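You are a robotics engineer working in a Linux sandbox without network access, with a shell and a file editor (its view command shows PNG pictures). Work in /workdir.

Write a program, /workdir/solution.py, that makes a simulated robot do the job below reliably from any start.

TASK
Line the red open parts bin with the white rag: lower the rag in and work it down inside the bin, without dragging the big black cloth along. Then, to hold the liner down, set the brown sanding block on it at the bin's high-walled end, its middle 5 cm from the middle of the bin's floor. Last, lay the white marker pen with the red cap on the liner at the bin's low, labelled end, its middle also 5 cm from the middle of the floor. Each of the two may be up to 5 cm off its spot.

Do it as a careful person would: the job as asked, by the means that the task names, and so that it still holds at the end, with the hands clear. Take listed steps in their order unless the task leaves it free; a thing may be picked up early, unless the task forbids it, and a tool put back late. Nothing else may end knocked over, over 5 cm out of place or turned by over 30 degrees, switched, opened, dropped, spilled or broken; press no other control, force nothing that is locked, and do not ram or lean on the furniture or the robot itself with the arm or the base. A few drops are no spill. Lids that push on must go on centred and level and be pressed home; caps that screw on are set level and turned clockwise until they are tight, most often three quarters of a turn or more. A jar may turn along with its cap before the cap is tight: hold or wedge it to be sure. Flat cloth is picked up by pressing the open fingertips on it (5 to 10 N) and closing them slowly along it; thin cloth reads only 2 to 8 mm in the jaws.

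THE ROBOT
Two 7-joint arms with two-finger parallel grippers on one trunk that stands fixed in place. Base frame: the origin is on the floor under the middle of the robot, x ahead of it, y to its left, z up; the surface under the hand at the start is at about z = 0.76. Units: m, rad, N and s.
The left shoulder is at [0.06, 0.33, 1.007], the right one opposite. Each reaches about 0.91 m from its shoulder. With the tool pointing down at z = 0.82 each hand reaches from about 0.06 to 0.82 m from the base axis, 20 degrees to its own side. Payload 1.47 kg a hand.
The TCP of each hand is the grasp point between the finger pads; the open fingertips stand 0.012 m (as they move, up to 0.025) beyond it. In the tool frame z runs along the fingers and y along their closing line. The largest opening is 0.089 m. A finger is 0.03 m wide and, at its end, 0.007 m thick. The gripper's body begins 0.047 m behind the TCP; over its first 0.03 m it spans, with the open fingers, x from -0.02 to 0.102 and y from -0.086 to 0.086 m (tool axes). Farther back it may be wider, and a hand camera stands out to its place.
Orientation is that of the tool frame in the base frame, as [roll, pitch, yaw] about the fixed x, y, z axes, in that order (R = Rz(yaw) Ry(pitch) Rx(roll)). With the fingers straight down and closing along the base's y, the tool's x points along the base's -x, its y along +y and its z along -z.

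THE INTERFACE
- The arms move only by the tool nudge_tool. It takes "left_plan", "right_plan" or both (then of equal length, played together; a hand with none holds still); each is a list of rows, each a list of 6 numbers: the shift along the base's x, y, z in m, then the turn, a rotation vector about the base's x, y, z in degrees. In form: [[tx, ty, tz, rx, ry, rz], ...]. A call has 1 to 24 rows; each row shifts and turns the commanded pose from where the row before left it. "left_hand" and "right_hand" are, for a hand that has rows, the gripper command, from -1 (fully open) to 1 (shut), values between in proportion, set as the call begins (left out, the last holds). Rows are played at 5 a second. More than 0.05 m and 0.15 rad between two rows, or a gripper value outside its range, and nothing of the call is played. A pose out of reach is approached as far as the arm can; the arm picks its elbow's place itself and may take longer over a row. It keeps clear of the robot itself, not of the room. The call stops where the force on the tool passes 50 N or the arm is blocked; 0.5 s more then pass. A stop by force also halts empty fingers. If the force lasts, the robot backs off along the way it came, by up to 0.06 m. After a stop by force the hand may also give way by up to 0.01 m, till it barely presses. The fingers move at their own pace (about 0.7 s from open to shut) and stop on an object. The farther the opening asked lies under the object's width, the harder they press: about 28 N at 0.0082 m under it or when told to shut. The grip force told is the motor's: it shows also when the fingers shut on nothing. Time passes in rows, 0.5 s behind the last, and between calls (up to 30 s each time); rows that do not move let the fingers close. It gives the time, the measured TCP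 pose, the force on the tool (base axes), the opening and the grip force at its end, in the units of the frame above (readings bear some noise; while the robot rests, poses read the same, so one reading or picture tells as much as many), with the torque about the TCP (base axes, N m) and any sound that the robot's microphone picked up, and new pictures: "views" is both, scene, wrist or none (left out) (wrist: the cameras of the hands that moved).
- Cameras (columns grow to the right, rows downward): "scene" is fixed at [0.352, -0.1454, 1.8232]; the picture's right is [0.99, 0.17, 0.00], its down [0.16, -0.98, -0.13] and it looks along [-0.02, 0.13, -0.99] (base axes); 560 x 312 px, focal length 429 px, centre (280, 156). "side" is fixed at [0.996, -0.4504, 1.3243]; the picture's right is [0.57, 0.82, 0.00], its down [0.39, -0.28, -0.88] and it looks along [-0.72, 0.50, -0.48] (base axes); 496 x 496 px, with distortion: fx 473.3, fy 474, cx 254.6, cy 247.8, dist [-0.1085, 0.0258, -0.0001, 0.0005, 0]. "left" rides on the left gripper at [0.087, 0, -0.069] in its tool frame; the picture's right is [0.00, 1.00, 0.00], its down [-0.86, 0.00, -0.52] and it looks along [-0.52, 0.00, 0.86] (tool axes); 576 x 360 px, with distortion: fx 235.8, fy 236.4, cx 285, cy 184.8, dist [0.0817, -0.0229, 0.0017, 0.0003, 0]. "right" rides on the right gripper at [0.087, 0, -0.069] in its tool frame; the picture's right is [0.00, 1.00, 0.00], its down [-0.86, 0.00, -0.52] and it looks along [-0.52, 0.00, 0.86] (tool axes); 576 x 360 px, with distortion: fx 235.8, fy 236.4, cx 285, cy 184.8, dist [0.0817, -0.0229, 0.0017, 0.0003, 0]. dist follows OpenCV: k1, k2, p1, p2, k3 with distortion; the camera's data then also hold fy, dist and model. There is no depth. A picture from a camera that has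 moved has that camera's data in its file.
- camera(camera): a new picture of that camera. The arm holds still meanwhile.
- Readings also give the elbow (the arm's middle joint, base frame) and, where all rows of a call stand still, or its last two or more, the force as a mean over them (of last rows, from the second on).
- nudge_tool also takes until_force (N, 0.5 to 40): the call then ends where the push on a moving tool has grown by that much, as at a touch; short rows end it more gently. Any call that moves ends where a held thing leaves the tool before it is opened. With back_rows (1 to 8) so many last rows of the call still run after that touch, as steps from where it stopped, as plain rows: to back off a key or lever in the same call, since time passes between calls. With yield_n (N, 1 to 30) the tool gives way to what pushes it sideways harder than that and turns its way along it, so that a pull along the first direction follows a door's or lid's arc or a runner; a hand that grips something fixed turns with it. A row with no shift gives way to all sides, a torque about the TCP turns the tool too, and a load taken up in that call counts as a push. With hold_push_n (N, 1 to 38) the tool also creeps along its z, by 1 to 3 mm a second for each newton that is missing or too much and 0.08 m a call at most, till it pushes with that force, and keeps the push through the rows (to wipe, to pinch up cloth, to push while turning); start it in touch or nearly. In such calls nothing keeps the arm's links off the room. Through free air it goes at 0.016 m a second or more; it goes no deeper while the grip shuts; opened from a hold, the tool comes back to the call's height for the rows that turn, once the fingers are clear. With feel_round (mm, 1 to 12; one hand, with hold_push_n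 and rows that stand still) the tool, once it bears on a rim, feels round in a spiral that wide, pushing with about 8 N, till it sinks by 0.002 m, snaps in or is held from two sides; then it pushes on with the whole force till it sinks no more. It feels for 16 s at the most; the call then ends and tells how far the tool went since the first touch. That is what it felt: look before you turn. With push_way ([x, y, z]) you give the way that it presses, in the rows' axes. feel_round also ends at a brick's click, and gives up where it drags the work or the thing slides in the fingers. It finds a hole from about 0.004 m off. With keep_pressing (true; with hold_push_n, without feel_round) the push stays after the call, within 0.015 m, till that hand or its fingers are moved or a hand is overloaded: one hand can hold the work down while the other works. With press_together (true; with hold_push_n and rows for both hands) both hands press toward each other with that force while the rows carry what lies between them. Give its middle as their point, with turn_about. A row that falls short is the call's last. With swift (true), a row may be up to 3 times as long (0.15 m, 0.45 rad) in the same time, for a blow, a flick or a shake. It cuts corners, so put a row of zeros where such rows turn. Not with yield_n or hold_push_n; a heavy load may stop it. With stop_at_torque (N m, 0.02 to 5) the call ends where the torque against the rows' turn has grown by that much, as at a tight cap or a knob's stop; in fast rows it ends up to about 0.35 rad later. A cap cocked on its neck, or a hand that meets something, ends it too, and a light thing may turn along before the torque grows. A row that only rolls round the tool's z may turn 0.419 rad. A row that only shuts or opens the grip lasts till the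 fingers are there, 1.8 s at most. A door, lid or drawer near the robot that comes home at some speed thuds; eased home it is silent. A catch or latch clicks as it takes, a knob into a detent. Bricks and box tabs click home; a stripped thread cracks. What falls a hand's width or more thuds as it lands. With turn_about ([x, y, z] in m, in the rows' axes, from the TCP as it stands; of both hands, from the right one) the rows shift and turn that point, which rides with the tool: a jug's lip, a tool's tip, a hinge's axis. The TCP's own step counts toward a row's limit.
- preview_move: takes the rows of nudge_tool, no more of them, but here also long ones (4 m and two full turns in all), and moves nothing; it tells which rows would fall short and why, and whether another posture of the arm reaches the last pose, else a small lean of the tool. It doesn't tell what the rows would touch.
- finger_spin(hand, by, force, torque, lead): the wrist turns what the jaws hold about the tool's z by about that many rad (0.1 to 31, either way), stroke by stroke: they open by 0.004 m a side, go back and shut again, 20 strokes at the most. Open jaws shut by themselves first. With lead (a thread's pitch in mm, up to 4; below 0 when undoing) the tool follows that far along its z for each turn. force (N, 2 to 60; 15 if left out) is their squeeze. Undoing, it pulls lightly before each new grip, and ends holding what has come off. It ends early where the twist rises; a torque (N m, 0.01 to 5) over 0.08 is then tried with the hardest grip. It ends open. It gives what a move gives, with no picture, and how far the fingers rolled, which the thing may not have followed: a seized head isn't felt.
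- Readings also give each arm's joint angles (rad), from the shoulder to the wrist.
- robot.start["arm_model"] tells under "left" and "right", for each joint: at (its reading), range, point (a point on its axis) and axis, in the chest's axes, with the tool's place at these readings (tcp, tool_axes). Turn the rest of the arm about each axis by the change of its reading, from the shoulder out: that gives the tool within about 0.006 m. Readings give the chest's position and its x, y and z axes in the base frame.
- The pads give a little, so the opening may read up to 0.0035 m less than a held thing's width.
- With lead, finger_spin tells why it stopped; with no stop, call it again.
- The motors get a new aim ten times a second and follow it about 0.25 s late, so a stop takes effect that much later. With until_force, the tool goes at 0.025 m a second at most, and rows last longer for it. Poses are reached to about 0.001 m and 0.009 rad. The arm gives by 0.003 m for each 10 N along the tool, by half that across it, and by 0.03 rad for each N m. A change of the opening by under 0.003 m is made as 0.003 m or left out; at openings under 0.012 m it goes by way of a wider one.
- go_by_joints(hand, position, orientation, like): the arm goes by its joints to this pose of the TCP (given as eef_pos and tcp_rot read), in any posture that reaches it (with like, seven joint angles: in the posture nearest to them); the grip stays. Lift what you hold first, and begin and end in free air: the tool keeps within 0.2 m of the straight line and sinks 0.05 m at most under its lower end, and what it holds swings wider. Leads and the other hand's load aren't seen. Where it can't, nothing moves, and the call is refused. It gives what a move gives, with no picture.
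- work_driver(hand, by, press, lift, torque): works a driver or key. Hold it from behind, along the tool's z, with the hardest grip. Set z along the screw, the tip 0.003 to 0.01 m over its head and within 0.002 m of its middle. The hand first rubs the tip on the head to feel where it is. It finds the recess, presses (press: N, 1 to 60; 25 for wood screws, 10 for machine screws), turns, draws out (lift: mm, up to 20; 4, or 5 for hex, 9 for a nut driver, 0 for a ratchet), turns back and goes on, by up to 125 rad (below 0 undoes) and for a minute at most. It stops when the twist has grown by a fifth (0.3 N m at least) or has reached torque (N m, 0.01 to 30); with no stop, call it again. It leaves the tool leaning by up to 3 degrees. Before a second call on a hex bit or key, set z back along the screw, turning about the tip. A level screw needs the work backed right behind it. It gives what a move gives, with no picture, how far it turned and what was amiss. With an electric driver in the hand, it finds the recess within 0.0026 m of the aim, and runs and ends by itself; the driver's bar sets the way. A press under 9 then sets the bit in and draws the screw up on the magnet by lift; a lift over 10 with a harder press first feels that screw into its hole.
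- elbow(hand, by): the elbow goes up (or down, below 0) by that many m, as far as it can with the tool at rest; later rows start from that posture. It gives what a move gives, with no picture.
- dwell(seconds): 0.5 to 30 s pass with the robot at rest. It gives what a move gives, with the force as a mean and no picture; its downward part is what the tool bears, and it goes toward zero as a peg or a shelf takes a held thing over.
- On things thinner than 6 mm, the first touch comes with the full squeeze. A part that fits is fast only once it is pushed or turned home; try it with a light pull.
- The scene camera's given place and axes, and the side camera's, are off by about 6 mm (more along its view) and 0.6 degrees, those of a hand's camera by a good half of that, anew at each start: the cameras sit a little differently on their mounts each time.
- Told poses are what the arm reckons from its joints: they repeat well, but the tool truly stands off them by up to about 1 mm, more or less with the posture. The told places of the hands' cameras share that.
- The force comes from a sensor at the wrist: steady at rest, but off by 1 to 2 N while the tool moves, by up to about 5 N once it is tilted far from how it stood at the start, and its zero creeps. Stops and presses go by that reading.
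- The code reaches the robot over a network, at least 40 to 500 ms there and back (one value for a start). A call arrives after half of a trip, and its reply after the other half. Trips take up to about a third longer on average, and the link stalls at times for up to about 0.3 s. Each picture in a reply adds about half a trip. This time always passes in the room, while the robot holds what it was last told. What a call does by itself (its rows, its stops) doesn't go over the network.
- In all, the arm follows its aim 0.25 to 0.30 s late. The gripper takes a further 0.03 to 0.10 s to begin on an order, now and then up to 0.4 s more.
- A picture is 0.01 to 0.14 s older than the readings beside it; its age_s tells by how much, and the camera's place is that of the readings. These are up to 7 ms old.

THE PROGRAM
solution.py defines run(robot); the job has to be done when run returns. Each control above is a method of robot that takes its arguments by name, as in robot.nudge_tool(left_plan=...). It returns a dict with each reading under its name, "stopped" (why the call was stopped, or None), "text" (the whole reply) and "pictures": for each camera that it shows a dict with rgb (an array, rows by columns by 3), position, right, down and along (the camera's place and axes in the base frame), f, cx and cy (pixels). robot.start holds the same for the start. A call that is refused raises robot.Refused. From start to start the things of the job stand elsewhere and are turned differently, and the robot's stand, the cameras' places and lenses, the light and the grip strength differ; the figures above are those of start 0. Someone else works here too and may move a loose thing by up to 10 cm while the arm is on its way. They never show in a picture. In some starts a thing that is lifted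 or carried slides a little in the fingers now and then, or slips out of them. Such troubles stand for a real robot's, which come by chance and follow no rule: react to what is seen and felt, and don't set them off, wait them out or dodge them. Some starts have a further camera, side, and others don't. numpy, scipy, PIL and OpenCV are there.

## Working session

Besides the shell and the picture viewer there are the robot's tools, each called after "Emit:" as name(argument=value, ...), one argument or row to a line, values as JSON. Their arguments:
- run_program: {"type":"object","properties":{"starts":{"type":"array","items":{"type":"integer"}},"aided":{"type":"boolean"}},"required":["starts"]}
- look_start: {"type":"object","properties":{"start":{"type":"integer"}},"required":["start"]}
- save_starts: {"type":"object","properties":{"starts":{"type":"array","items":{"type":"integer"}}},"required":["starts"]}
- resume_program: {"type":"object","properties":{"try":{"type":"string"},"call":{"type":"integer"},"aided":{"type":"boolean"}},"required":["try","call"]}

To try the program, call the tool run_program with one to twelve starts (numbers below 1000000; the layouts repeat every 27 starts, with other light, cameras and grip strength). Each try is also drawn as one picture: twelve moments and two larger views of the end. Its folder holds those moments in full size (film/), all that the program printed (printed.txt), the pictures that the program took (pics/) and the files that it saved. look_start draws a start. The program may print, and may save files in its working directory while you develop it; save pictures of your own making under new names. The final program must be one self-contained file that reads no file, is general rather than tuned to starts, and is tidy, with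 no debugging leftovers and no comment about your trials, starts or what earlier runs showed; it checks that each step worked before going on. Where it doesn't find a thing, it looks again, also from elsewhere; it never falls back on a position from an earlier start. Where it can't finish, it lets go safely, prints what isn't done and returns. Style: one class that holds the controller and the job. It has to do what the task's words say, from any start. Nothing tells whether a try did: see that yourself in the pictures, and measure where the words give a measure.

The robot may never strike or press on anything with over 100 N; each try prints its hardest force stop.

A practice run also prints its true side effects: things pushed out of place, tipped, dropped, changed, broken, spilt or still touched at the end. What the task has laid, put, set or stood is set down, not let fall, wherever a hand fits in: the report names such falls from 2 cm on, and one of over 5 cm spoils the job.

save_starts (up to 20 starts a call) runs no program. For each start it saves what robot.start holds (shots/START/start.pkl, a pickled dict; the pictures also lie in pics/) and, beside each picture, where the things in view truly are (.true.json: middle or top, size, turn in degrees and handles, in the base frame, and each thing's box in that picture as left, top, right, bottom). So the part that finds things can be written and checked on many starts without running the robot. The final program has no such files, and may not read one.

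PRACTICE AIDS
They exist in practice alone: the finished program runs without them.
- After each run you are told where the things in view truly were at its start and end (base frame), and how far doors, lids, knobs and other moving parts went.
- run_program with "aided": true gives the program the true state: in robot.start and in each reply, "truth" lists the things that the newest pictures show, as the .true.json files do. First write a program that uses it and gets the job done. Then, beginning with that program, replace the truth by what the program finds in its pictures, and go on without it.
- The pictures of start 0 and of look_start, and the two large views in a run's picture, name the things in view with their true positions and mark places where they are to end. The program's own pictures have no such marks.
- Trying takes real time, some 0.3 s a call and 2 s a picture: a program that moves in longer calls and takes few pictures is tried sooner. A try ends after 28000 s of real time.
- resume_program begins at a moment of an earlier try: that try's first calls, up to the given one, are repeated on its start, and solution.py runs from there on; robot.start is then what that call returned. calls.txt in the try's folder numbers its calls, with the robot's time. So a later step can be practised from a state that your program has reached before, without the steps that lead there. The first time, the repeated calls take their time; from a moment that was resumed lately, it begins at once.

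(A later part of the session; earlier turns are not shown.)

```bash
cd /workdir; ls; ls dev; wc -l dev/prog.py
```

```text
dev
pics
runs
shots
solution.py
start0
__pycache__
base.py
binpics.py
cols.py
crop.py
fit_pose.py
geo.py
gripview.py
harness.py
lay.py
m.png
m1.png
m2.png
maps.py
mont.py
prog.py
prog_v1.py
prog_v2.py
quiet.txt
ragf.py
ragrows.pk
sheet.py
stub.py
summ.py
t_bin.py
t_edge.py
t_held.py
t_in.py
t_rag.py
t_rag2.py
t_start.py
vw.py
1139 dev/prog.py
```

```bash
cd /workdir; sed -n 1,560p dev/prog.py
```

```text
"""Lines the red parts bin with the white rag and weighs the liner down with the block and the pen.

Poses are 4 x 4 matrices in the base frame, angles are in degrees. A thing's frame lies under its
middle; in the bin's frame x runs across the bin and y toward its high wall. A hand's heading is
the direction in which its camera stands out, and its lean raises that camera.
"""
import itertools

import cv2
import numpy as np
from scipy.spatial.transform import Rotation

TABLE = 0.76
FLOOR = TABLE + 0.007               # top of the liner in the bin
CLEAR = TABLE + 0.19                # TCP height at which the hand passes over everything
SAG = 0.03                          # allowance for a load that slides or tilts in the fingers
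RIM, LOW_RIM = 0.125, 0.066
HALF_WIDTH, HALF_LENGTH = 0.075, 0.1175

SHOULDER = {"left": np.array([0.06, 0.33, 1.007]), "right": np.array([0.06, -0.33, 1.007])}
CAMERA = np.array([0.087, 0.0, -0.069])
FINGERS_DOWN = np.diag([1.0, -1.0, -1.0])
UP = np.array([0.0, 0.0, 1.0])
OPEN, SHUT, TOGETHER = 0.0889, 0.0, 0.004
LEAN = 20.0

PINCH_GAP, PINCH_DEPTH = 0.045, 0.045
FOLD = 0.002                        # a thinner pinch is a mere crease, from which the rag hangs askew
# The fingertips' way in the bin's frame. The hanging rag is drawn in over the low wall, along the
# floor to the high wall, and its corner is then brought back and down.
LAYING_PATH = [(0.02, -0.15, 0.41), (0.02, -0.15, 0.29), (0.02, -0.09, 0.22), (0.01, -0.02, 0.16),
               (-0.01, 0.08, 0.14), (-0.02, 0.11, 0.14), (-0.02, 0.075, 0.14), (-0.02, 0.05, 0.075)]


# ---------------------------------------------------------------- geometry

def wrap(angle):
    return (angle + 180.0) % 360.0 - 180.0


def direction(angle):
    return np.array([np.cos(np.radians(angle)), np.sin(np.radians(angle)), 0.0])


def bearing(vector):
    return np.degrees(np.arctan2(vector[1], vector[0]))


def frame(position=(0, 0, 0), yaw=0.0, lean=0.0, roll=0.0):
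    pose = np.eye(4)
    pose[:3, :3] = Rotation.from_euler("ZXY", [yaw, roll, -lean], degrees=True).as_matrix()
    pose[:3, 3] = position
    return pose


def carried(pose, points):
    return np.asarray(points, float) @ pose[:3, :3].T + pose[:3, 3]


def at_height(pose, z):
    return frame((z - pose[2, 3]) * UP) @ pose


def apart(a, b):
    """The level distance between two poses."""
    return np.linalg.norm(a[:2, 3] - b[:2, 3])


def in_work_area(points):
    """Whether the points lie ahead of the robot and within the reach of a hand."""
    distances = [np.linalg.norm((points - shoulder)[..., :2], axis=-1) for shoulder in SHOULDER.values()]
    return (points[..., 0] > 0.15) & (np.minimum(*distances) < 0.9)


def step_between(before, after):
    """The shift and the turn from one pose to another, as a row of a plan."""
    turn = Rotation.from_matrix(after[:3, :3] @ before[:3, :3].T).as_rotvec(True)
    return [float(value) for value in (*(after - before)[:3, 3], *turn)]


def box(low, high):
    return np.array(list(itertools.product(*zip(low, high))))


def strand(corners, spacing=0.007):
    """Points along the line through the corners."""
    corners = np.asarray(corners, float)
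    return np.vstack([np.linspace(a, b, int(np.linalg.norm(b - a) / spacing) + 2)
                      for a, b in zip(corners, corners[1:])])


def clearance(points, obstacles):
    """The least distance of the points from the obstacles, below 0 inside one.

    An obstacle is an upright prism: (pose, low corner, high corner, top, radius added all round).
    """
    least = np.inf
    for pose, low, high, top, radius in obstacles:
        local = (points - pose[:3, 3]) @ pose[:3, :3]
        over = np.maximum(low - local[:, :2], local[:, :2] - high)
        beside = np.hypot(*np.maximum(over, 0).T) + np.minimum(over.max(axis=1), 0) - radius
        over = np.array([beside, local[:, 2] - top])
        least = min(least, np.min(np.hypot(*np.maximum(over, 0)) + np.minimum(over.max(axis=0), 0)))
    return least


# ---------------------------------------------------------------- the hand

def finger_reach(gap):
    """How far the fingertips stand beyond the TCP at this opening."""
    return np.sqrt(0.055 ** 2 - (0.0355 - (OPEN - gap) / 2) ** 2) - 0.030


def finger_edge(gap):
    """One edge of a finger and its linkage in the tool frame, from the pad to the body."""
    tip, pad = finger_reach(gap), gap / 2
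    crank = np.arcsin((0.0355 - (OPEN - gap) / 2) / 0.055) + np.radians(28)
    knuckle = (0.007, 0.035 + 0.056 * np.sin(crank), -0.091 + 0.056 * np.cos(crank))
    return np.array([(0.012, pad, tip - 0.046), (0.016, pad, tip), (0.016, pad + 0.007, tip),
                     (0.016, pad + 0.013, tip - 0.012), (0.012, pad + 0.017, tip - 0.046),
                     knuckle, (0.007, 0.05, -0.09)])


def fingers(gap):
    """The two fingers as convex pieces in the tool frame."""
    edge = finger_edge(gap)[:-1]
    finger = np.vstack([edge, edge * (-1, 1, 1)])
    return [finger, finger * (1, -1, 1)]


def hand_points(gap):
    """Points on the outer edges of the gripper and its camera, in the tool frame."""
    body = [(0.02, 0.0, -0.047), (0.02, 0.05, -0.047), (0.027, 0.05, -0.09), (0.034, 0.04, -0.155)]
    camera = [(0.035, 0.013, -0.125), (0.078, 0.013, -0.079), (0.099, 0.013, -0.067),
              (0.112, 0.013, -0.087), (0.092, 0.013, -0.1)]
    housing = [(-0.03, 0.016, -0.083), (-0.056, 0.016, -0.083), (-0.056, 0.016, -0.12)]
    quarter = np.vstack([strand(finger_edge(gap)), strand(body)])
    half = np.vstack([quarter, quarter * (-1, 1, 1), strand(camera), strand(housing)])
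    return np.vstack([half, half * (1, -1, 1)])


def hand_pose(point, heading, lean=0.0, roll=0.0, anchor=(0.0, 0.0, 0.0)):
    """The tool pose that has the anchor, a point in the tool frame, at the point."""
    pose = frame(point, heading, lean, roll)
    pose[:3, :3] = pose[:3, :3] @ FINGERS_DOWN
    return pose @ frame(-np.asarray(anchor))


def tips_at(point, gap, heading, lean=0.0, roll=0.0):
    return hand_pose(point, heading, lean, roll, finger_reach(gap) * UP)


def hand_angles(pose):
    """Heading, lean and roll of a tool pose."""
    heading, roll, pitch = Rotation.from_matrix(pose[:3, :3] @ FINGERS_DOWN).as_euler("ZXY", True)
    return np.array([heading, -pitch, roll])


# ---------------------------------------------------------------- pictures

def ramp(values, low, high):
    return np.clip((values - low) / (high - low), 0.0, 1.0)


def square(size):
    return np.ones((size, size), np.uint8)


def project(view, points):
    local = (np.asarray(points, float) - view["position"]) @ view["axes"]
    return local[..., :2] / np.maximum(local[..., 2:], 0.01) * view["focal"] + view["centre"]


def paint(image, pixels):
    """Fills the convex hull of the pixels with ones."""
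    cv2.fillConvexPoly(image, cv2.convexHull(np.round(pixels * 16).astype(np.int32)), 1, shift=4)


def silhouette(view, pieces, pose):
    mask = np.zeros(view["rgb"].shape[:2], np.uint8)
    for piece in pieces:
        paint(mask, project(view, carried(pose, piece)))
    return mask


def without(view, pieces, pose, margin=0):
    """The view in which the pieces, and that many pixels around them, count as not seen."""
    hidden = cv2.dilate(silhouette(view, pieces, pose), square(2 * margin + 1))
    return {**view, "seen": view["seen"] * (1 - hidden)}


def make_view(picture, offset=0.0):
    """A picture without distortion, with maps of how much each pixel has of the job's colours."""
    focal = np.array([picture["f"], picture.get("fy", picture["f"])])
    centre = np.array([picture["cx"], picture["cy"]])
    lens = np.array([[focal[0], 0, centre[0]], [0, focal[1], centre[1]], [0, 0, 1]])
    distortion = np.array(picture.get("dist", np.zeros(5)), float)
    rgb = cv2.GaussianBlur(np.asarray(picture["rgb"], np.float32), (3, 3), 0.6)
    view = {"position": np.array(picture["position"]) - offset, "focal": focal, "centre": centre,
            "axes": np.array([picture["right"], picture["down"], picture["along"]]).T,
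            "rgb": cv2.undistort(rgb, lens, distortion)}
    seen = cv2.undistort(np.ones(rgb.shape[:2], np.float32), lens, distortion) > 0.99
    r, g, b = cv2.split(view["rgb"])
    warm, yellow = (r - g) / (r + g + 20), (g - b) / (g + b + 20)
    view["seen"] = seen.astype(np.float32)
    view["red"] = ramp(warm - np.maximum(yellow, 0), 0.13, 0.25) * ramp(r - g, 15, 30)
    view["brown"] = ramp(yellow - 0.15 * warm, 0.05, 0.09)
    view["cork"] = ramp(yellow - 0.6 * warm, 0.03, 0.06) * ramp(warm, 0.0, 0.04) * ramp(g, 40, 70)
    view["white"] = ramp(np.minimum(g, b), 110, 150) * (1 - ramp(np.abs(warm + yellow), 0.1, 0.18))
    view["blue"] = ramp(-warm - yellow, 0.18, 0.28)
    return view


def sample(view, image, points):
    """The image's values where the points, a list or a grid of them, appear."""
    pixels = project(view, points).astype(np.float32)
    grid = pixels if pixels.ndim == 3 else pixels[None]
    values = cv2.remap(image, grid[..., 0], grid[..., 1], cv2.INTER_LINEAR)
    return values if pixels.ndim == 3 else values[0]


def level_grid(middle, half, z, cell):
    """A square grid of points on the level z. Its columns run along x, its rows along y."""
    steps = np.arange(-half, half, cell)
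    x, y = np.meshgrid(middle[0] + steps, middle[1] + steps)
    return np.dstack([x, y, np.full_like(x, z)])


def strongest(response):
    return np.unravel_index(np.argmax(response), response.shape)


# ---------------------------------------------------------------- the rigid things

def bin_faces():
    """The floor and the four walls, which lean out a little, each as its corners."""
    def corner(x, y, z):
        inset = 0.004 * (1 - z / RIM)
        return x * (HALF_WIDTH - inset), y * (HALF_LENGTH - inset), z

    def wall(a, b, top):
        return np.array([corner(*end, z) for end in (a, b) for z in (0.0, top)])

    floor = np.array([corner(x, y, 0.0) for x in (-1, 1) for y in (-1, 1)])
    return [floor, wall((-1, -1), (-1, 1), RIM), wall((1, -1), (1, 1), RIM),
            wall((-1, 1), (1, 1), RIM), wall((-1, -1), (1, -1), LOW_RIM)]


def cork_block(*size):
    half = np.array(size) * (0.5, 0.5, 0)
    return {"name": "sanding block", "size": np.array(size),
            "shape": {"cork": [box(-half, size - half)]}}


def rod(start, end, radius=0.009):
    return np.array([(x, *(radius * direction(angle)[:2] + (0, radius)))
                     for x in (start, end) for angle in range(0, 360, 45)])


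# "shape" holds the convex pieces that show in each colour, "hollow" the part that may show any.
# For the things that go into the bin, "spot" is their place along it, "hold" where the fingertips
# take them (ahead of the middle, above the underside), "jaws" the ways to come down on them
# (opening, sidestep, roll), and "release" how far the fingers open to let go.
BIN = {"name": "red bin", "size": np.array([2 * HALF_WIDTH, 2 * HALF_LENGTH, RIM]),
       "shape": {"red": bin_faces()},
       "hollow": np.vstack([box((-0.062, -0.104, 0.012), (0.062, 0.104, LOW_RIM - 0.012)),
                            box((-0.062, -0.06, 0.012), (0.062, 0.104, RIM - 0.012))])}
BLOCK = {**cork_block(0.11, 0.062, 0.03), "spot": 0.05, "hold": (0.022, 0.008), "release": 0.007,
         "jaws": [(0.086, 0, 0), (0.076, 0, 0), (0.086, 0.007, 0), (0.086, -0.007, 0)]}
BLOCK_ON_EDGE = cork_block(0.11, 0.03, 0.062)
PEN = {"name": "marker pen", "size": np.array([0.135, 0.017, 0.018]),
       "shape": {"red": [rod(0.0155, 0.0675, 0.0095), rod(-0.0675, -0.0595)],
                 "white": [rod(-0.0595, 0.0155)]},
       "spot": -0.05, "hold": (0.018, 0.0072), "release": 0.011,
       "jaws": [(0.05, 0, 0), (0.032, 0, 0), (0.032, 0, 14), (0.032, 0, -14)]}

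# The finest steps (x, y, z, yaw) in fitting a thing that lies on a level or is in the fingers.
ON_LEVEL = np.array([(5, 0, 0, 0), (0, 5, 0, 0), (0, 0, 0, 3), (0, 3, 0, 3), (0, 3, 0, -3),
                     (5, 0, 0, 3), (5, 0, 0, -3)]) * (1e-4, 1e-4, 1e-4, 0.1)
LENGTHWISE = ON_LEVEL[:1]


def solid(thing, pose):
    half = thing["size"][:2] / 2
    return pose, -half, half, thing["size"][2], 0.0


def bin_walls(pose):
    """The obstacles for a hand that works inside the bin."""
    x, y, post = HALF_WIDTH - 0.005, HALF_LENGTH - 0.0065, HALF_WIDTH - 0.014
    return [(pose, low, high, top, 0.0) for low, high, top in (
        ((x, -0.2), (0.2, 0.2), RIM), ((-0.2, -0.2), (-x, 0.2), RIM), ((-x, y), (x, 0.3), RIM),
        ((-x, -0.3), (x, -y), LOW_RIM), ((post, -0.2), (x, -y), RIM), ((-x, -0.2), (-post, -y), RIM))]


def sander(view, middle):
    """The obstacles of the air sander (pad, blue dome, motor), if it stands near the middle."""
    cell = 0.004
    ground = level_grid(middle, 0.25, TABLE + 0.025, cell)
    radius = np.linalg.norm(level_grid((0, 0), 20.5 * cell, 0.0, cell) + cell / 2 * (1 - UP), axis=2)
    dome = ((radius > 0.04) & (radius < 0.062)) * 1.0
    kernel = (dome - (radius > 0.064)) / dome.sum()
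    response = cv2.filter2D(sample(view, view["blue"], ground), -1, kernel)
    if response.max() < 0.15:
        return []
    pose = at_height(frame(ground[strongest(response)]), TABLE)
    return [(pose, (0, 0), (0, 0), top, radius)
            for top, radius in ((0.02, 0.075), (0.04, 0.062), (0.112, 0.04))]


def covered(view, colour, pieces, pose):
    """How many pixels in the outline of the pieces are seen to have the colour, and how many not."""
    outlines = [project(view, carried(pose, piece)) for piece in pieces]
    every = np.vstack(outlines)
    low = np.maximum(np.floor(every.min(axis=0)).astype(int), 0)
    high = np.minimum(np.ceil(every.max(axis=0)).astype(int) + 1, view["seen"].shape[::-1])
    if (high <= low).any():
        return np.zeros(2)
    mask = np.zeros((high - low)[::-1], np.uint8)
    for outline in outlines:
        paint(mask, outline - low)
    window = np.s_[low[1]:high[1], low[0]:high[0]]
    seen = view["seen"][window] * mask
    hits = np.sum(seen * view[colour][window])
    return np.array([hits, seen.sum() - hits])


def evidence(view, thing, pose):
    """For each colour of the thing, how many pixels speak for this pose and how many against."""
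    counts = np.array([covered(view, *part, pose) for part in thing["shape"].items()])
    if "hollow" in thing:
        counts[0, 1] -= covered(view, "red", [thing["hollow"]], pose)[1]
    return counts


def score(view, thing, pose):
    return evidence(view, thing, pose).sum(axis=0) @ (1, -1)


def settle(view, thing, pose, moves):
    """Moves the thing by ever smaller steps till it covers its colours best."""
    best = score(view, thing, pose)
    for size in (16, 8, 4, 2, 1):
        steps = [frame(step[:3], step[3]) for step in size * np.vstack([moves, -moves])]
        improved = True
        while improved:
            improved = False
            for step in steps:
                value = score(view, thing, pose @ step)
                if value > best:
                    best, pose, improved = value, pose @ step, True
    return pose


def likely_poses(view, thing, middle, half):
    """For each turn of the thing its likeliest pose around the middle, the best ones first."""
    cell, contrast = (0.008, 0.2) if thing is BIN else (0.003, 0.7)
    reach = int(np.linalg.norm(thing["size"][:2]) / 2 / cell) + 6
    ground = level_grid(middle, half, middle[2] + 0.75 * thing["size"][2], cell)
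    plans = {colour: sample(view, view[colour] * view["seen"], ground) for colour in thing["shape"]}
    found = []
    for yaw in range(0, 180 if "cork" in plans else 360, 10):
        response = in_work_area(ground) - 1.0
        for colour, plan in plans.items():
            inside = np.zeros((2 * reach + 1,) * 2, np.uint8)
            for piece in thing["shape"][colour]:
                paint(inside, carried(frame(yaw=yaw), piece)[:, :2] / cell + reach)
            ring = cv2.dilate(inside, square(9)) - cv2.dilate(inside, square(3))
            kernel = inside / inside.sum() - contrast * ring / ring.sum()
            response = response + cv2.filter2D(plan, -1, kernel, borderType=cv2.BORDER_CONSTANT)
        pose = frame((*ground[strongest(response)][:2], middle[2]), yaw)
        found.append((score(view, thing, pose) if thing is BIN else response.max(), pose))
    return [pose for _, pose in sorted(found, key=lambda item: -item[0])]


def match(view, thing, pose):
    """How the picture bears a pose out: the thing's share in sight, its colour on and around it."""
    sight, around = [], []
    margin = box((-0.012, -0.012, 0), (0.012, 0.012, 0))
    for colour, pieces in thing["shape"].items():
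        points = carried(pose, np.vstack([strand(piece) for piece in pieces]))
        sight.append(sample(view, view["seen"], points).mean())
        wider = [np.vstack([piece + shift for shift in margin]) for piece in pieces]
        ring = covered(view, colour, wider, pose) - covered(view, colour, pieces, pose)
        around.append(ring[0] / max(ring.sum(), 1))
    on = [hits / max(hits + misses, 1) for hits, misses in evidence(view, thing, pose)]
    return min(sight), min(on), min(around)


def locate(view, thing, middle, half, before=None):
    """The pose of the thing within half of the middle and on its level, or None.

    Given its pose before, it is taken to be still there unless another pose suits clearly better.
    """
    poses = likely_poses(view, thing, middle, half)
    if before is not None:
        poses = [pose for pose in poses if pose[:3, 0] @ before[:3, 0] > 0.7]
    elif thing is BIN:
        poses = poses[:3] + [pose @ frame(yaw=180) for pose in poses[:3]]
    fits = [settle(view, thing, pose, ON_LEVEL) for pose in poses[:6 if thing is BIN else 3]]
    pose = max(fits, key=lambda fit: score(view, thing, fit))
    if before is not None:
        stayed = settle(view, thing, before, ON_LEVEL)
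        pose = stayed if score(view, thing, stayed) > 0.93 * score(view, thing, pose) else pose
    sight, on, around = match(view, thing, pose)
    seen = sight > (0.6 if before is None else 0.45) and on > (0.7 if thing is BIN else 0.6)
    return pose if seen and around < 0.35 and in_work_area(pose[:3, 3]) else None


def by_the_bin(view, pose, inside):
    """The view for seeking a thing outside the bin, off its label, or inside it.

    Inside, all lies in red shade, and only what is red and narrow can be the pen's cap.
    """
    if not inside:
        return without(view, BIN["shape"]["red"], pose)
    mask = silhouette(view, BIN["shape"]["red"], pose)
    size = int(0.014 * view["focal"][0] / np.linalg.norm(view["position"] - pose[:3, 3])) * 2 + 1
    disc = cv2.getStructuringElement(cv2.MORPH_ELLIPSE, (size, size))
    narrow = cv2.morphologyEx(np.maximum(view["red"], 1 - cv2.erode(mask, square(5))),
                              cv2.MORPH_TOPHAT, disc)
    return {**view, "cork": view["brown"] * mask, "red": narrow,
            "white": (1 - np.maximum(view["red"], view["brown"])) * mask}


# ---------------------------------------------------------------- the rag

def grown(mask, size):
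    return cv2.dilate(mask.astype(np.uint8), square(size)) > 0


def opened(mask, size):
    """The mask without its parts that are narrower than the size."""
    return cv2.morphologyEx(mask.astype(np.uint8), cv2.MORPH_OPEN, square(size)) > 0


def blobs(mask):
    count, labels = cv2.connectedComponents(mask.astype(np.uint8))
    return [labels == label for label in range(1, count)]


def cells_from(mask):
    """How many cells each cell lies outside the mask, below 0 inside it."""
    outside, inside = (cv2.distanceTransform(part.astype(np.uint8), cv2.DIST_L2, 5)
                       for part in (~mask, mask))
    return np.minimum(outside, sum(mask.shape)) - inside


def rag_likeness(patch, light, seen):
    """Grows with the patch's size if it is pale, wrinkled, not striped, and has dark all round."""
    outside, level = cells_from(patch), np.median(light[patch])
    ring, inner = (outside > 3) & (outside < 8) & seen, outside < -3
    if not ring.any() or np.percentile(light[ring], 80) > 0.6 * level:
        return 0.0
    wrinkles = np.abs(light - cv2.blur(light, (5, 5)))[inner].mean() / level
    return patch.sum() * min(wrinkles, 0.025) if 0.008 < wrinkles < 0.055 else 0.0


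def locate_rag(view, middle, half):
    """The rag on the table, or None.

    Gives its centre, whether all of it is in sight, its corners from the sharpest on, its points,
    and for each of those how deep it lies in the rag and how far from the black cloth, whose
    hidden edge is taken to run straight.
    """
    cell = 0.003
    ground = level_grid(middle, half, TABLE + 0.004, cell)
    r, g, b = cv2.split(sample(view, view["rgb"], ground))
    seen = sample(view, view["seen"], ground) > 0.99
    light = np.minimum(g, b) * seen
    found = []
    for share in (0.5, 0.62):
        pale = (light > max(share * np.percentile(light, 99.5), 100)) & (r < 1.25 * b)
        for core in blobs(opened(pale, 9)):
            patch = max(blobs(opened(grown(core, 25) & pale, 3)), key=np.sum)
            if 0.007 < patch.sum() * cell ** 2 < 0.055 and in_work_area(ground[patch].mean(axis=0)):
                found.append((rag_likeness(patch, light, seen), patch))
    likeness, rag = max(found, key=lambda item: item[0], default=(0, None))
    if not likeness:
        return None
    points, outside = ground[rag], cells_from(rag) * cell
    hull = points[cv2.convexHull(points[:, :2].astype(np.float32), returnPoints=False)[:, 0]]
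    corners = []
    for corner in sorted(hull, key=lambda end: np.sum(np.linalg.norm(points - end, axis=1) < 0.08)):
        if all(np.linalg.norm(corner - other) > 0.06 for other in corners):
            corners.append(corner)
    tint = cv2.blur((b - r) / (b + r + 1), (3, 3))
    black = (tint > np.median(tint[rag])) & seen & (light < 0.6 * np.median(light[rag]))
    black = opened(black & (outside > 0.008) & (outside < 0.04), 5).astype(np.uint8)
    if black.any():
        paint(black, np.argwhere(black)[:, ::-1])
    cut_off = grown(np.pad(~seen[1:-1, 1:-1], 1, constant_values=True), 5)
    return {"centre": points.mean(axis=0), "whole": not cut_off[rag].any(), "corners": corners,
            "points": points, "depth": -outside[rag], "bare": cells_from(black > 0)[rag] * cell}


def liner_in(view, pose):
    """Points on the bin's floor, whether the rag covers each, and points where it crosses the rim."""
    floor = level_grid((0, 0), 0.105, FLOOR - TABLE, 0.006).reshape(-1, 3) + (0.003, 0.003, 0)
    floor = floor[np.abs(floor[:, 0]) < 0.062]
    floor = floor[sample(view, view["seen"], carried(pose, floor)) > 0.5]
    x, y = HALF_WIDTH - 0.003, HALF_LENGTH - 0.003
    rim = np.vstack([strand([(-x, -y, RIM), (-x, y, RIM), (x, y, RIM), (x, -y, RIM)], 0.004),
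                     strand([(-0.055, -y, LOW_RIM), (0.055, -y, LOW_RIM)], 0.004)])
    red = sample(view, view["red"], carried(pose, floor))
    crossing = sample(view, cv2.erode(view["white"] * view["seen"], square(3)), carried(pose, rim))
    return floor, red < 0.5, rim[crossing > 0.3]


# ---------------------------------------------------------------- the controller and the job

class BinLiner:
    """Does the job, with one hand at a time. A step that can't be finished raises RuntimeError."""

    def __init__(self, robot):
        self.robot = robot
        self.state = robot.start
        self.hand = "left"
        self.camera_offsets = {}
        self.view = None
        self.poses = {}
        self.rag_centre = None
        self.block_on_edge = False
        self.taken_at = None

    # -- readings

    def tool_of(self, hand):
        pose = frame(self.state[hand + "_eef_pos"])
        pose[:3, :3] = Rotation.from_euler("xyz", self.state[hand + "_tcp_rot"]).as_matrix()
        return pose

    def arm(self, hand):
        """Convex pieces that enclose the links of an arm."""
        joints = [SHOULDER[hand] - 0.27 * UP, SHOULDER[hand], self.state[hand + "_elbow"],
                  *carried(self.tool_of(hand), [-0.25 * UP, -0.06 * UP])]
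        cube = box([-0.075] * 3, [0.075] * 3)
        return [np.vstack([cube + a, cube + b]) for a, b in zip(joints, joints[1:])]

    @property
    def tool(self):
        return self.tool_of(self.hand)

    @property
    def gap(self):
        return self.state[self.hand + "_finger_gap"]

    @property
    def bin(self):
        return self.poses.get(BIN["name"])

    @property
    def travel_height(self):
        return CLEAR if self.taken_at is None else CLEAR + SAG

    def outward(self, point):
        """The heading from the shoulder to the point: the middle of the wrist's range there."""
        return bearing(point - SHOULDER[self.hand])

    def twist(self, tool):
```

```bash
cd /workdir; sed -n 560,860p dev/prog.py
```

```text
    def twist(self, tool):
        """How far the wrist is turned from the middle of its range in this pose."""
        return wrap(hand_angles(tool)[0] - self.outward(tool[:3, 3]))

    # -- motion

    def play(self, poses, gap=None, **options):
        """Takes the tool through the poses while the fingers go to the gap.

        False if it was stopped or fell short.
        """
        if gap is not None:
            options[self.hand + "_hand"] = float(np.clip(1 - 2 * gap / OPEN, -1, 1))
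        poses = [self.tool] + poses
        for first in range(0, len(poses) - 1, 24):
            part = poses[first:first + 25]
            options[self.hand + "_plan"] = [step_between(*pair) for pair in zip(part, part[1:])]
            self.state = self.robot.nudge_tool(**options)
            rest = np.abs(step_between(self.tool, part[-1]))
            if self.state["stopped"] or rest[:3].max() > 0.012 or rest[3:].max() > 5:
                return False
        return True

    def way(self, goals, step, turn):
        """Poses on the way through the goals. The wrist turns the way that keeps it in range."""
        point, angles, poses = self.tool[:3, 3], hand_angles(self.tool), []
        wrist = np.degrees(self.state[self.hand + "_joint angles"][6])
        expected = self.outward(point) + wrist * np.sign(SHOULDER[self.hand][1])
        angles[0] = expected + wrap(angles[0] - expected)
        for goal in goals:
            end = hand_angles(goal)
            end[0] = self.outward(goal[:3, 3]) + self.twist(goal)
            count = 1 + int(max(np.linalg.norm(goal[:3, 3] - point) / step,
                                np.abs(end - angles).sum() / turn))
            for share in np.arange(1, count + 1) / count:
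                poses.append(hand_pose(point + share * (goal[:3, 3] - point),
                                       *(angles + share * (end - angles))))
            point, angles = goal[:3, 3], end
        return poses

    def move(self, *goals, step=0.04, gap=None):
        return self.play(self.way(goals, step, 8.0) + [goals[-1]], gap)

    def creep(self, goal, force):
        """Goes slowly toward the goal. False if the tool met that force on the way."""
        return self.play(self.way([goal], 0.0075, 2.0), until_force=force)

    def grip(self, gap, **options):
        self.play([self.tool] * 2, gap, **options)

    def above(self, tool):
        """The pose over this one in which the hand clears everything on the table."""
        return self.within_reach(at_height(tool, max(tool[2, 3], self.travel_height)))

    def is_low(self, tool):
        return tool[2, 3] < self.travel_height - 0.012

    def rise(self):
        return not self.is_low(self.tool) or self.move(self.above(self.tool), step=0.02)

    def route(self, goal):
        """Waypoints over everything on the table to the goal, each within the arm's reach."""
        start = [self.above(self.tool)] if self.is_low(self.tool) else []
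        return [self.above(pose) for pose in self.way(start + [goal], 0.2, 40.0)[:-1]] + [goal]

    def travel(self, goal, gap=None, step=0.04):
        return self.rise() and self.move(*self.route(goal), step=step, gap=gap)

    def descend(self, tool, force, beyond=0.0, gap=None):
        """Comes down gently on the pose, or beyond it till a touch. Gives how far above it ends."""
        over = self.above(tool)
        if np.abs(self.tool - over).max() > 0.001 or gap is not None:
            if not self.travel(over, gap, 0.03):
                return np.inf
        self.creep(frame(-beyond * UP) @ tool, force)
        return self.tool[2, 3] - tool[2, 3]

    def reaches(self, goal):
        poses = [self.tool] + self.route(self.above(goal) if self.is_low(goal) else goal) + [goal]
        plan = {self.hand + "_plan": [step_between(*pair) for pair in zip(poses, poses[1:])]}
        return "fall short" not in self.robot.preview_move(**plan)["text"]

    def within_reach(self, tool):
        """The pose, tilted outward about the fingertips as far as the arm's length demands."""
        tips = carried(tool, finger_reach(SHUT) * UP)
        hinge = np.cross(direction(self.outward(tips)), UP)
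        for angle in range(0, 45, 2):
            tilt = np.eye(4)
            tilt[:3, :3] = Rotation.from_rotvec(angle * hinge, True).as_matrix()
            tilted = frame(tips) @ tilt @ frame(-tips) @ tool
            shoulder = carried(np.linalg.inv(tilted), SHOULDER[self.hand])
            if np.hypot(np.hypot(*shoulder[:2]) - 0.076, shoulder[2] + 0.247) < 0.625:
                break
        return tilted

    def best(self, options):
        """The best of the options (merit, tool pose, ...) that the arm reaches from above."""
        def cost(option):
            return 2e-4 * max(abs(self.twist(option[1])) - 120, 0) - option[0]

        failed = []
        for option in sorted(options, key=cost):
            angles = hand_angles(option[1])
            if abs(self.twist(option[1])) > 168 or any(
                    np.abs(wrap(angles - other)).max() < 9 for other in failed):
                continue
            if self.reaches(option[1]):
                return option
            failed.append(angles)
        return None

    def release(self, by):
        self.taken_at = None
        self.grip(self.gap + by)
        self.rise()

    def park(self):
        """Moves the hand out of the way. What it still holds goes back where it was taken."""
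        if self.taken_at is not None and self.gap > 0.0008:
            self.descend(self.taken_at, 3.5, 0.01)
            self.release(0.012)
        self.taken_at = None
        side = np.sign(SHOULDER[self.hand][1])
        self.travel(hand_pose((0.32, 0.52 * side, 1.12), 0.0, LEAN), OPEN)

    def change_hands(self):
        self.park()
        self.hand = "left" if self.hand == "right" else "right"

    def use_hand_for(self, point):
        """Changes hands if the other one is clearly nearer to the point or spares a stretch."""
        distances = {hand: np.linalg.norm(point - shoulder) for hand, shoulder in SHOULDER.items()}
        margin = 0.1 if distances[self.hand] < 0.72 else 0.02
        if distances[self.hand] > min(distances.values()) + margin:
            self.change_hands()
            if self.bin is not None and self.hand not in self.camera_offsets:
                self.calibrate()

    # -- looking

    def look(self, camera=None):
        """A new view from a fixed camera or, if none is named, from the working hand."""
        picture = self.robot.camera(camera=camera or self.hand)["pictures"][camera or self.hand]
        if camera:
            self.view = without(make_view(picture), self.arm("left") + self.arm("right"), frame())
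        else:
            offset = self.tool[:3, :3] @ self.camera_offsets.get(self.hand, np.zeros(3))
            self.view = without(make_view(picture, offset), fingers(self.gap), self.tool, 6)
        return self.view

    def look_at(self, point, distance, heading=None, leans=(LEAN, 35, 50)):
        """A view of the point from that far away, with the open fingers beside it."""
        anchor = CAMERA + distance * np.array([-np.sin(0.33), 0.0, np.cos(0.33)])
        ahead = self.outward(point)
        turn = self.twist(self.tool) if heading is None else wrap(heading - ahead)
        for lean, share in itertools.product(leans, (1, 0.6, 0)):
            pose = hand_pose(point, ahead + share * np.clip(turn, -135, 135), lean, anchor=anchor)
            if self.reaches(pose):
                self.travel(pose, OPEN)
                break
        return self.look()

    def searching_views(self):
        """One view of the work place after another, each with the middle of what it shows."""
        middle = np.array([0.5, 0.0, TABLE])
        yield self.look(), middle
        for camera in ("scene", "side"):
            if camera in self.robot.start["pictures"]:
                yield self.look(camera), middle
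        for x, y in ((0.4, 0.0), (0.7, 0.0), (0.7, -0.3), (0.35, -0.35), (0.35, 0.3), (0.25, 0.0)):
            point = np.array([x, y, TABLE])
            self.use_hand_for(point)
            yield self.look_at(point, 0.5), point

    def in_bin(self, point):
        x, y, _ = carried(np.linalg.inv(self.bin), point)
        return abs(x) < HALF_WIDTH and abs(y) < HALF_LENGTH

    def sight(self, thing, middle, half, inside):
        """Finds the block or the pen in the last view, inside the bin or outside, and notes it."""
        view = by_the_bin(self.view, self.bin, inside)
        middle = (*middle[:2], FLOOR if inside else TABLE)
        stances = (BLOCK, BLOCK_ON_EDGE) if thing is BLOCK else (thing,)
        fits = [(stance, locate(view, stance, middle, half)) for stance in stances]
        fits = [fit for fit in fits if fit[1] is not None]
        if not fits:
            return None
        stance, pose = max(fits, key=lambda fit: score(view, *fit) * (1.15 if fit[0] is thing else 1))
        self.poses[thing["name"]] = pose
        self.block_on_edge = stance is BLOCK_ON_EDGE
        return pose

    def sight_near(self, thing, pose):
        return self.sight(thing, pose[:3, 3], 0.2, self.in_bin(pose[:3, 3]))

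    def bin_stayed(self):
        """Measures the bin anew in the last view. False if it isn't seen where it was."""
        before = self.bin
        pose = locate(self.view, BIN, before[:3, 3], 0.25, before)
        if pose is None:
            return False
        self.poses[BIN["name"]] = pose
        return apart(pose, before) < 0.015 and pose[:3, 0] @ before[:3, 0] > 0.99

    def find_bin(self):
        """Finds the bin and measures its pose from straight above."""
        known = [self.bin] if self.bin is not None else []
        sought = (locate(view, BIN, middle, 0.5) for view, middle in self.searching_views())
        for guess in itertools.chain(known, sought):
            for _ in range(3):
                if guess is None:
                    break
                pose = locate(self.look_at(guess[:3, 3], 0.39), BIN, guess[:3, 3], 0.25, self.bin)
                if pose is not None and apart(pose, guess) < 0.03:
                    self.poses[BIN["name"]] = pose
                    return
                guess = pose
        raise RuntimeError("the red bin is nowhere to be seen")

    def calibrate(self):
        """Learns from two opposite views of the bin how far off the hand's camera sits."""
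        point, sights = self.bin[:3, 3], []
        first = 90 if self.twist(self.tool) > 0 else -90
        for turn in (first, -first):
            view = self.look_at(point, 0.36, self.outward(point) + turn)
            sights.append((self.tool, locate(view, BIN, point, 0.25, self.bin)))
        (tool, pose), (other_tool, other_pose) = sights
        self.camera_offsets[self.hand] = np.zeros(3)
        if pose is not None and other_pose is not None and apart(pose, other_pose) < 0.03:
            axes = frame(yaw=hand_angles(tool)[0]) - frame(yaw=hand_angles(other_tool)[0])
            error = np.linalg.lstsq(axes[:2, :2], (pose - other_pose)[:2, 3], rcond=None)[0]
            if np.linalg.norm(error) < 0.015:
                self.camera_offsets[self.hand] = hand_pose((0, 0, 0), 0, LEAN)[:2, :3].T @ error
        self.look()
        if not self.bin_stayed():
            self.find_bin()

    def find(self, thing):
        """Finds the block or the pen and measures its pose from straight above."""
        known = [self.poses[thing["name"]]] if thing["name"] in self.poses else []
        sought = (self.sight(thing, *region) for _, middle in self.searching_views()
                  for region in ((middle, 0.6, False), (self.bin[:3, 3], 0.15, True)))
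        for guess in itertools.chain(known, sought):
            for _ in range(3):
                if guess is None:
                    break
                self.use_hand_for(guess[:3, 3])
                self.look_at(guess[:3, 3], 0.35)
                self.bin_stayed()
                pose = self.sight_near(thing, guess)
                if pose is not None and apart(pose, guess) < 0.04:
                    return pose
                guess = pose
        raise RuntimeError(f"the {thing['name']} is nowhere to be seen")

    def find_rag(self):
        """Finds the rag on the table and measures it from above."""
        known = [self.rag_centre] if self.rag_centre is not None else []
        sought = (locate_rag(view, middle, 0.6) for view, middle in self.searching_views())
        for guess in itertools.chain(known, (rag["centre"] for rag in sought if rag)):
            for distance, turn in ((0.42, 0), (0.42, 0), (0.5, 0), (0.42, 90), (0.42, -90)):
                self.use_hand_for(guess)
                view = self.look_at(guess, distance, self.outward(guess) + turn, (30, 45))
                rag = locate_rag(view, guess, 0.42)
                if rag is None:
                    break
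                if rag["whole"] and np.linalg.norm(rag["centre"] - guess) < 0.12:
                    self.rag_centre = rag["centre"]
                    return rag
                guess = rag["centre"]
        raise RuntimeError("the white rag is nowhere to be seen")

    def obstacles(self, point, but=None):
        """What a hand that works at the point has to keep clear of."""
        others = [solid(thing, self.poses[thing["name"]]) for thing in (BLOCK, PEN)
                  if thing is not but and thing["name"] in self.poses]
        return others + (bin_walls(self.bin) if self.in_bin(point) else [solid(BIN, self.bin)])

    # -- the rag

    def press(self, point, shift=(0, 0, 0), force=3.0, but=None):
        """Presses the closed fingertips down at the point and draws them along by the shift."""
        obstacles, gripper = self.obstacles(point, but), hand_points(TOGETHER)
        present, options = hand_angles(self.tool)[0], []
        for turn, lean in itertools.product(range(0, 360, 15), (0, 10, LEAN)):
            heading = bearing(self.bin[:3, 0]) + turn
            corner = (-0.016 if lean else 0.0, 0.0, finger_reach(TOGETHER))
            tool = self.within_reach(hand_pose(point, heading, lean, anchor=corner))
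            room = min(clearance(carried(tool, gripper) + end, obstacles) for end in (0, shift))
            if room > 0.002:
                effort = 1e-4 * lean + 1e-5 * abs(wrap(heading - present))
                options.append((min(room, 0.015) - effort, tool))
        plan = self.best(options)
        if plan is not None and self.descend(plan[1], force, 0.015, TOGETHER) < 0.02 and any(shift):
            poses = [self.tool] * 2 + self.way([frame(shift) @ self.tool], 0.006, 2.0)
            self.play(poses, hold_push_n=force, push_way=[0, 0, -1])
        self.rise()

    def slide_rag(self, rag, along, needed):
        """Slides the rag sideways off the black cloth, pressing where it lies on the bare bench."""
        points, across = rag["points"], np.cross(UP, along)
```

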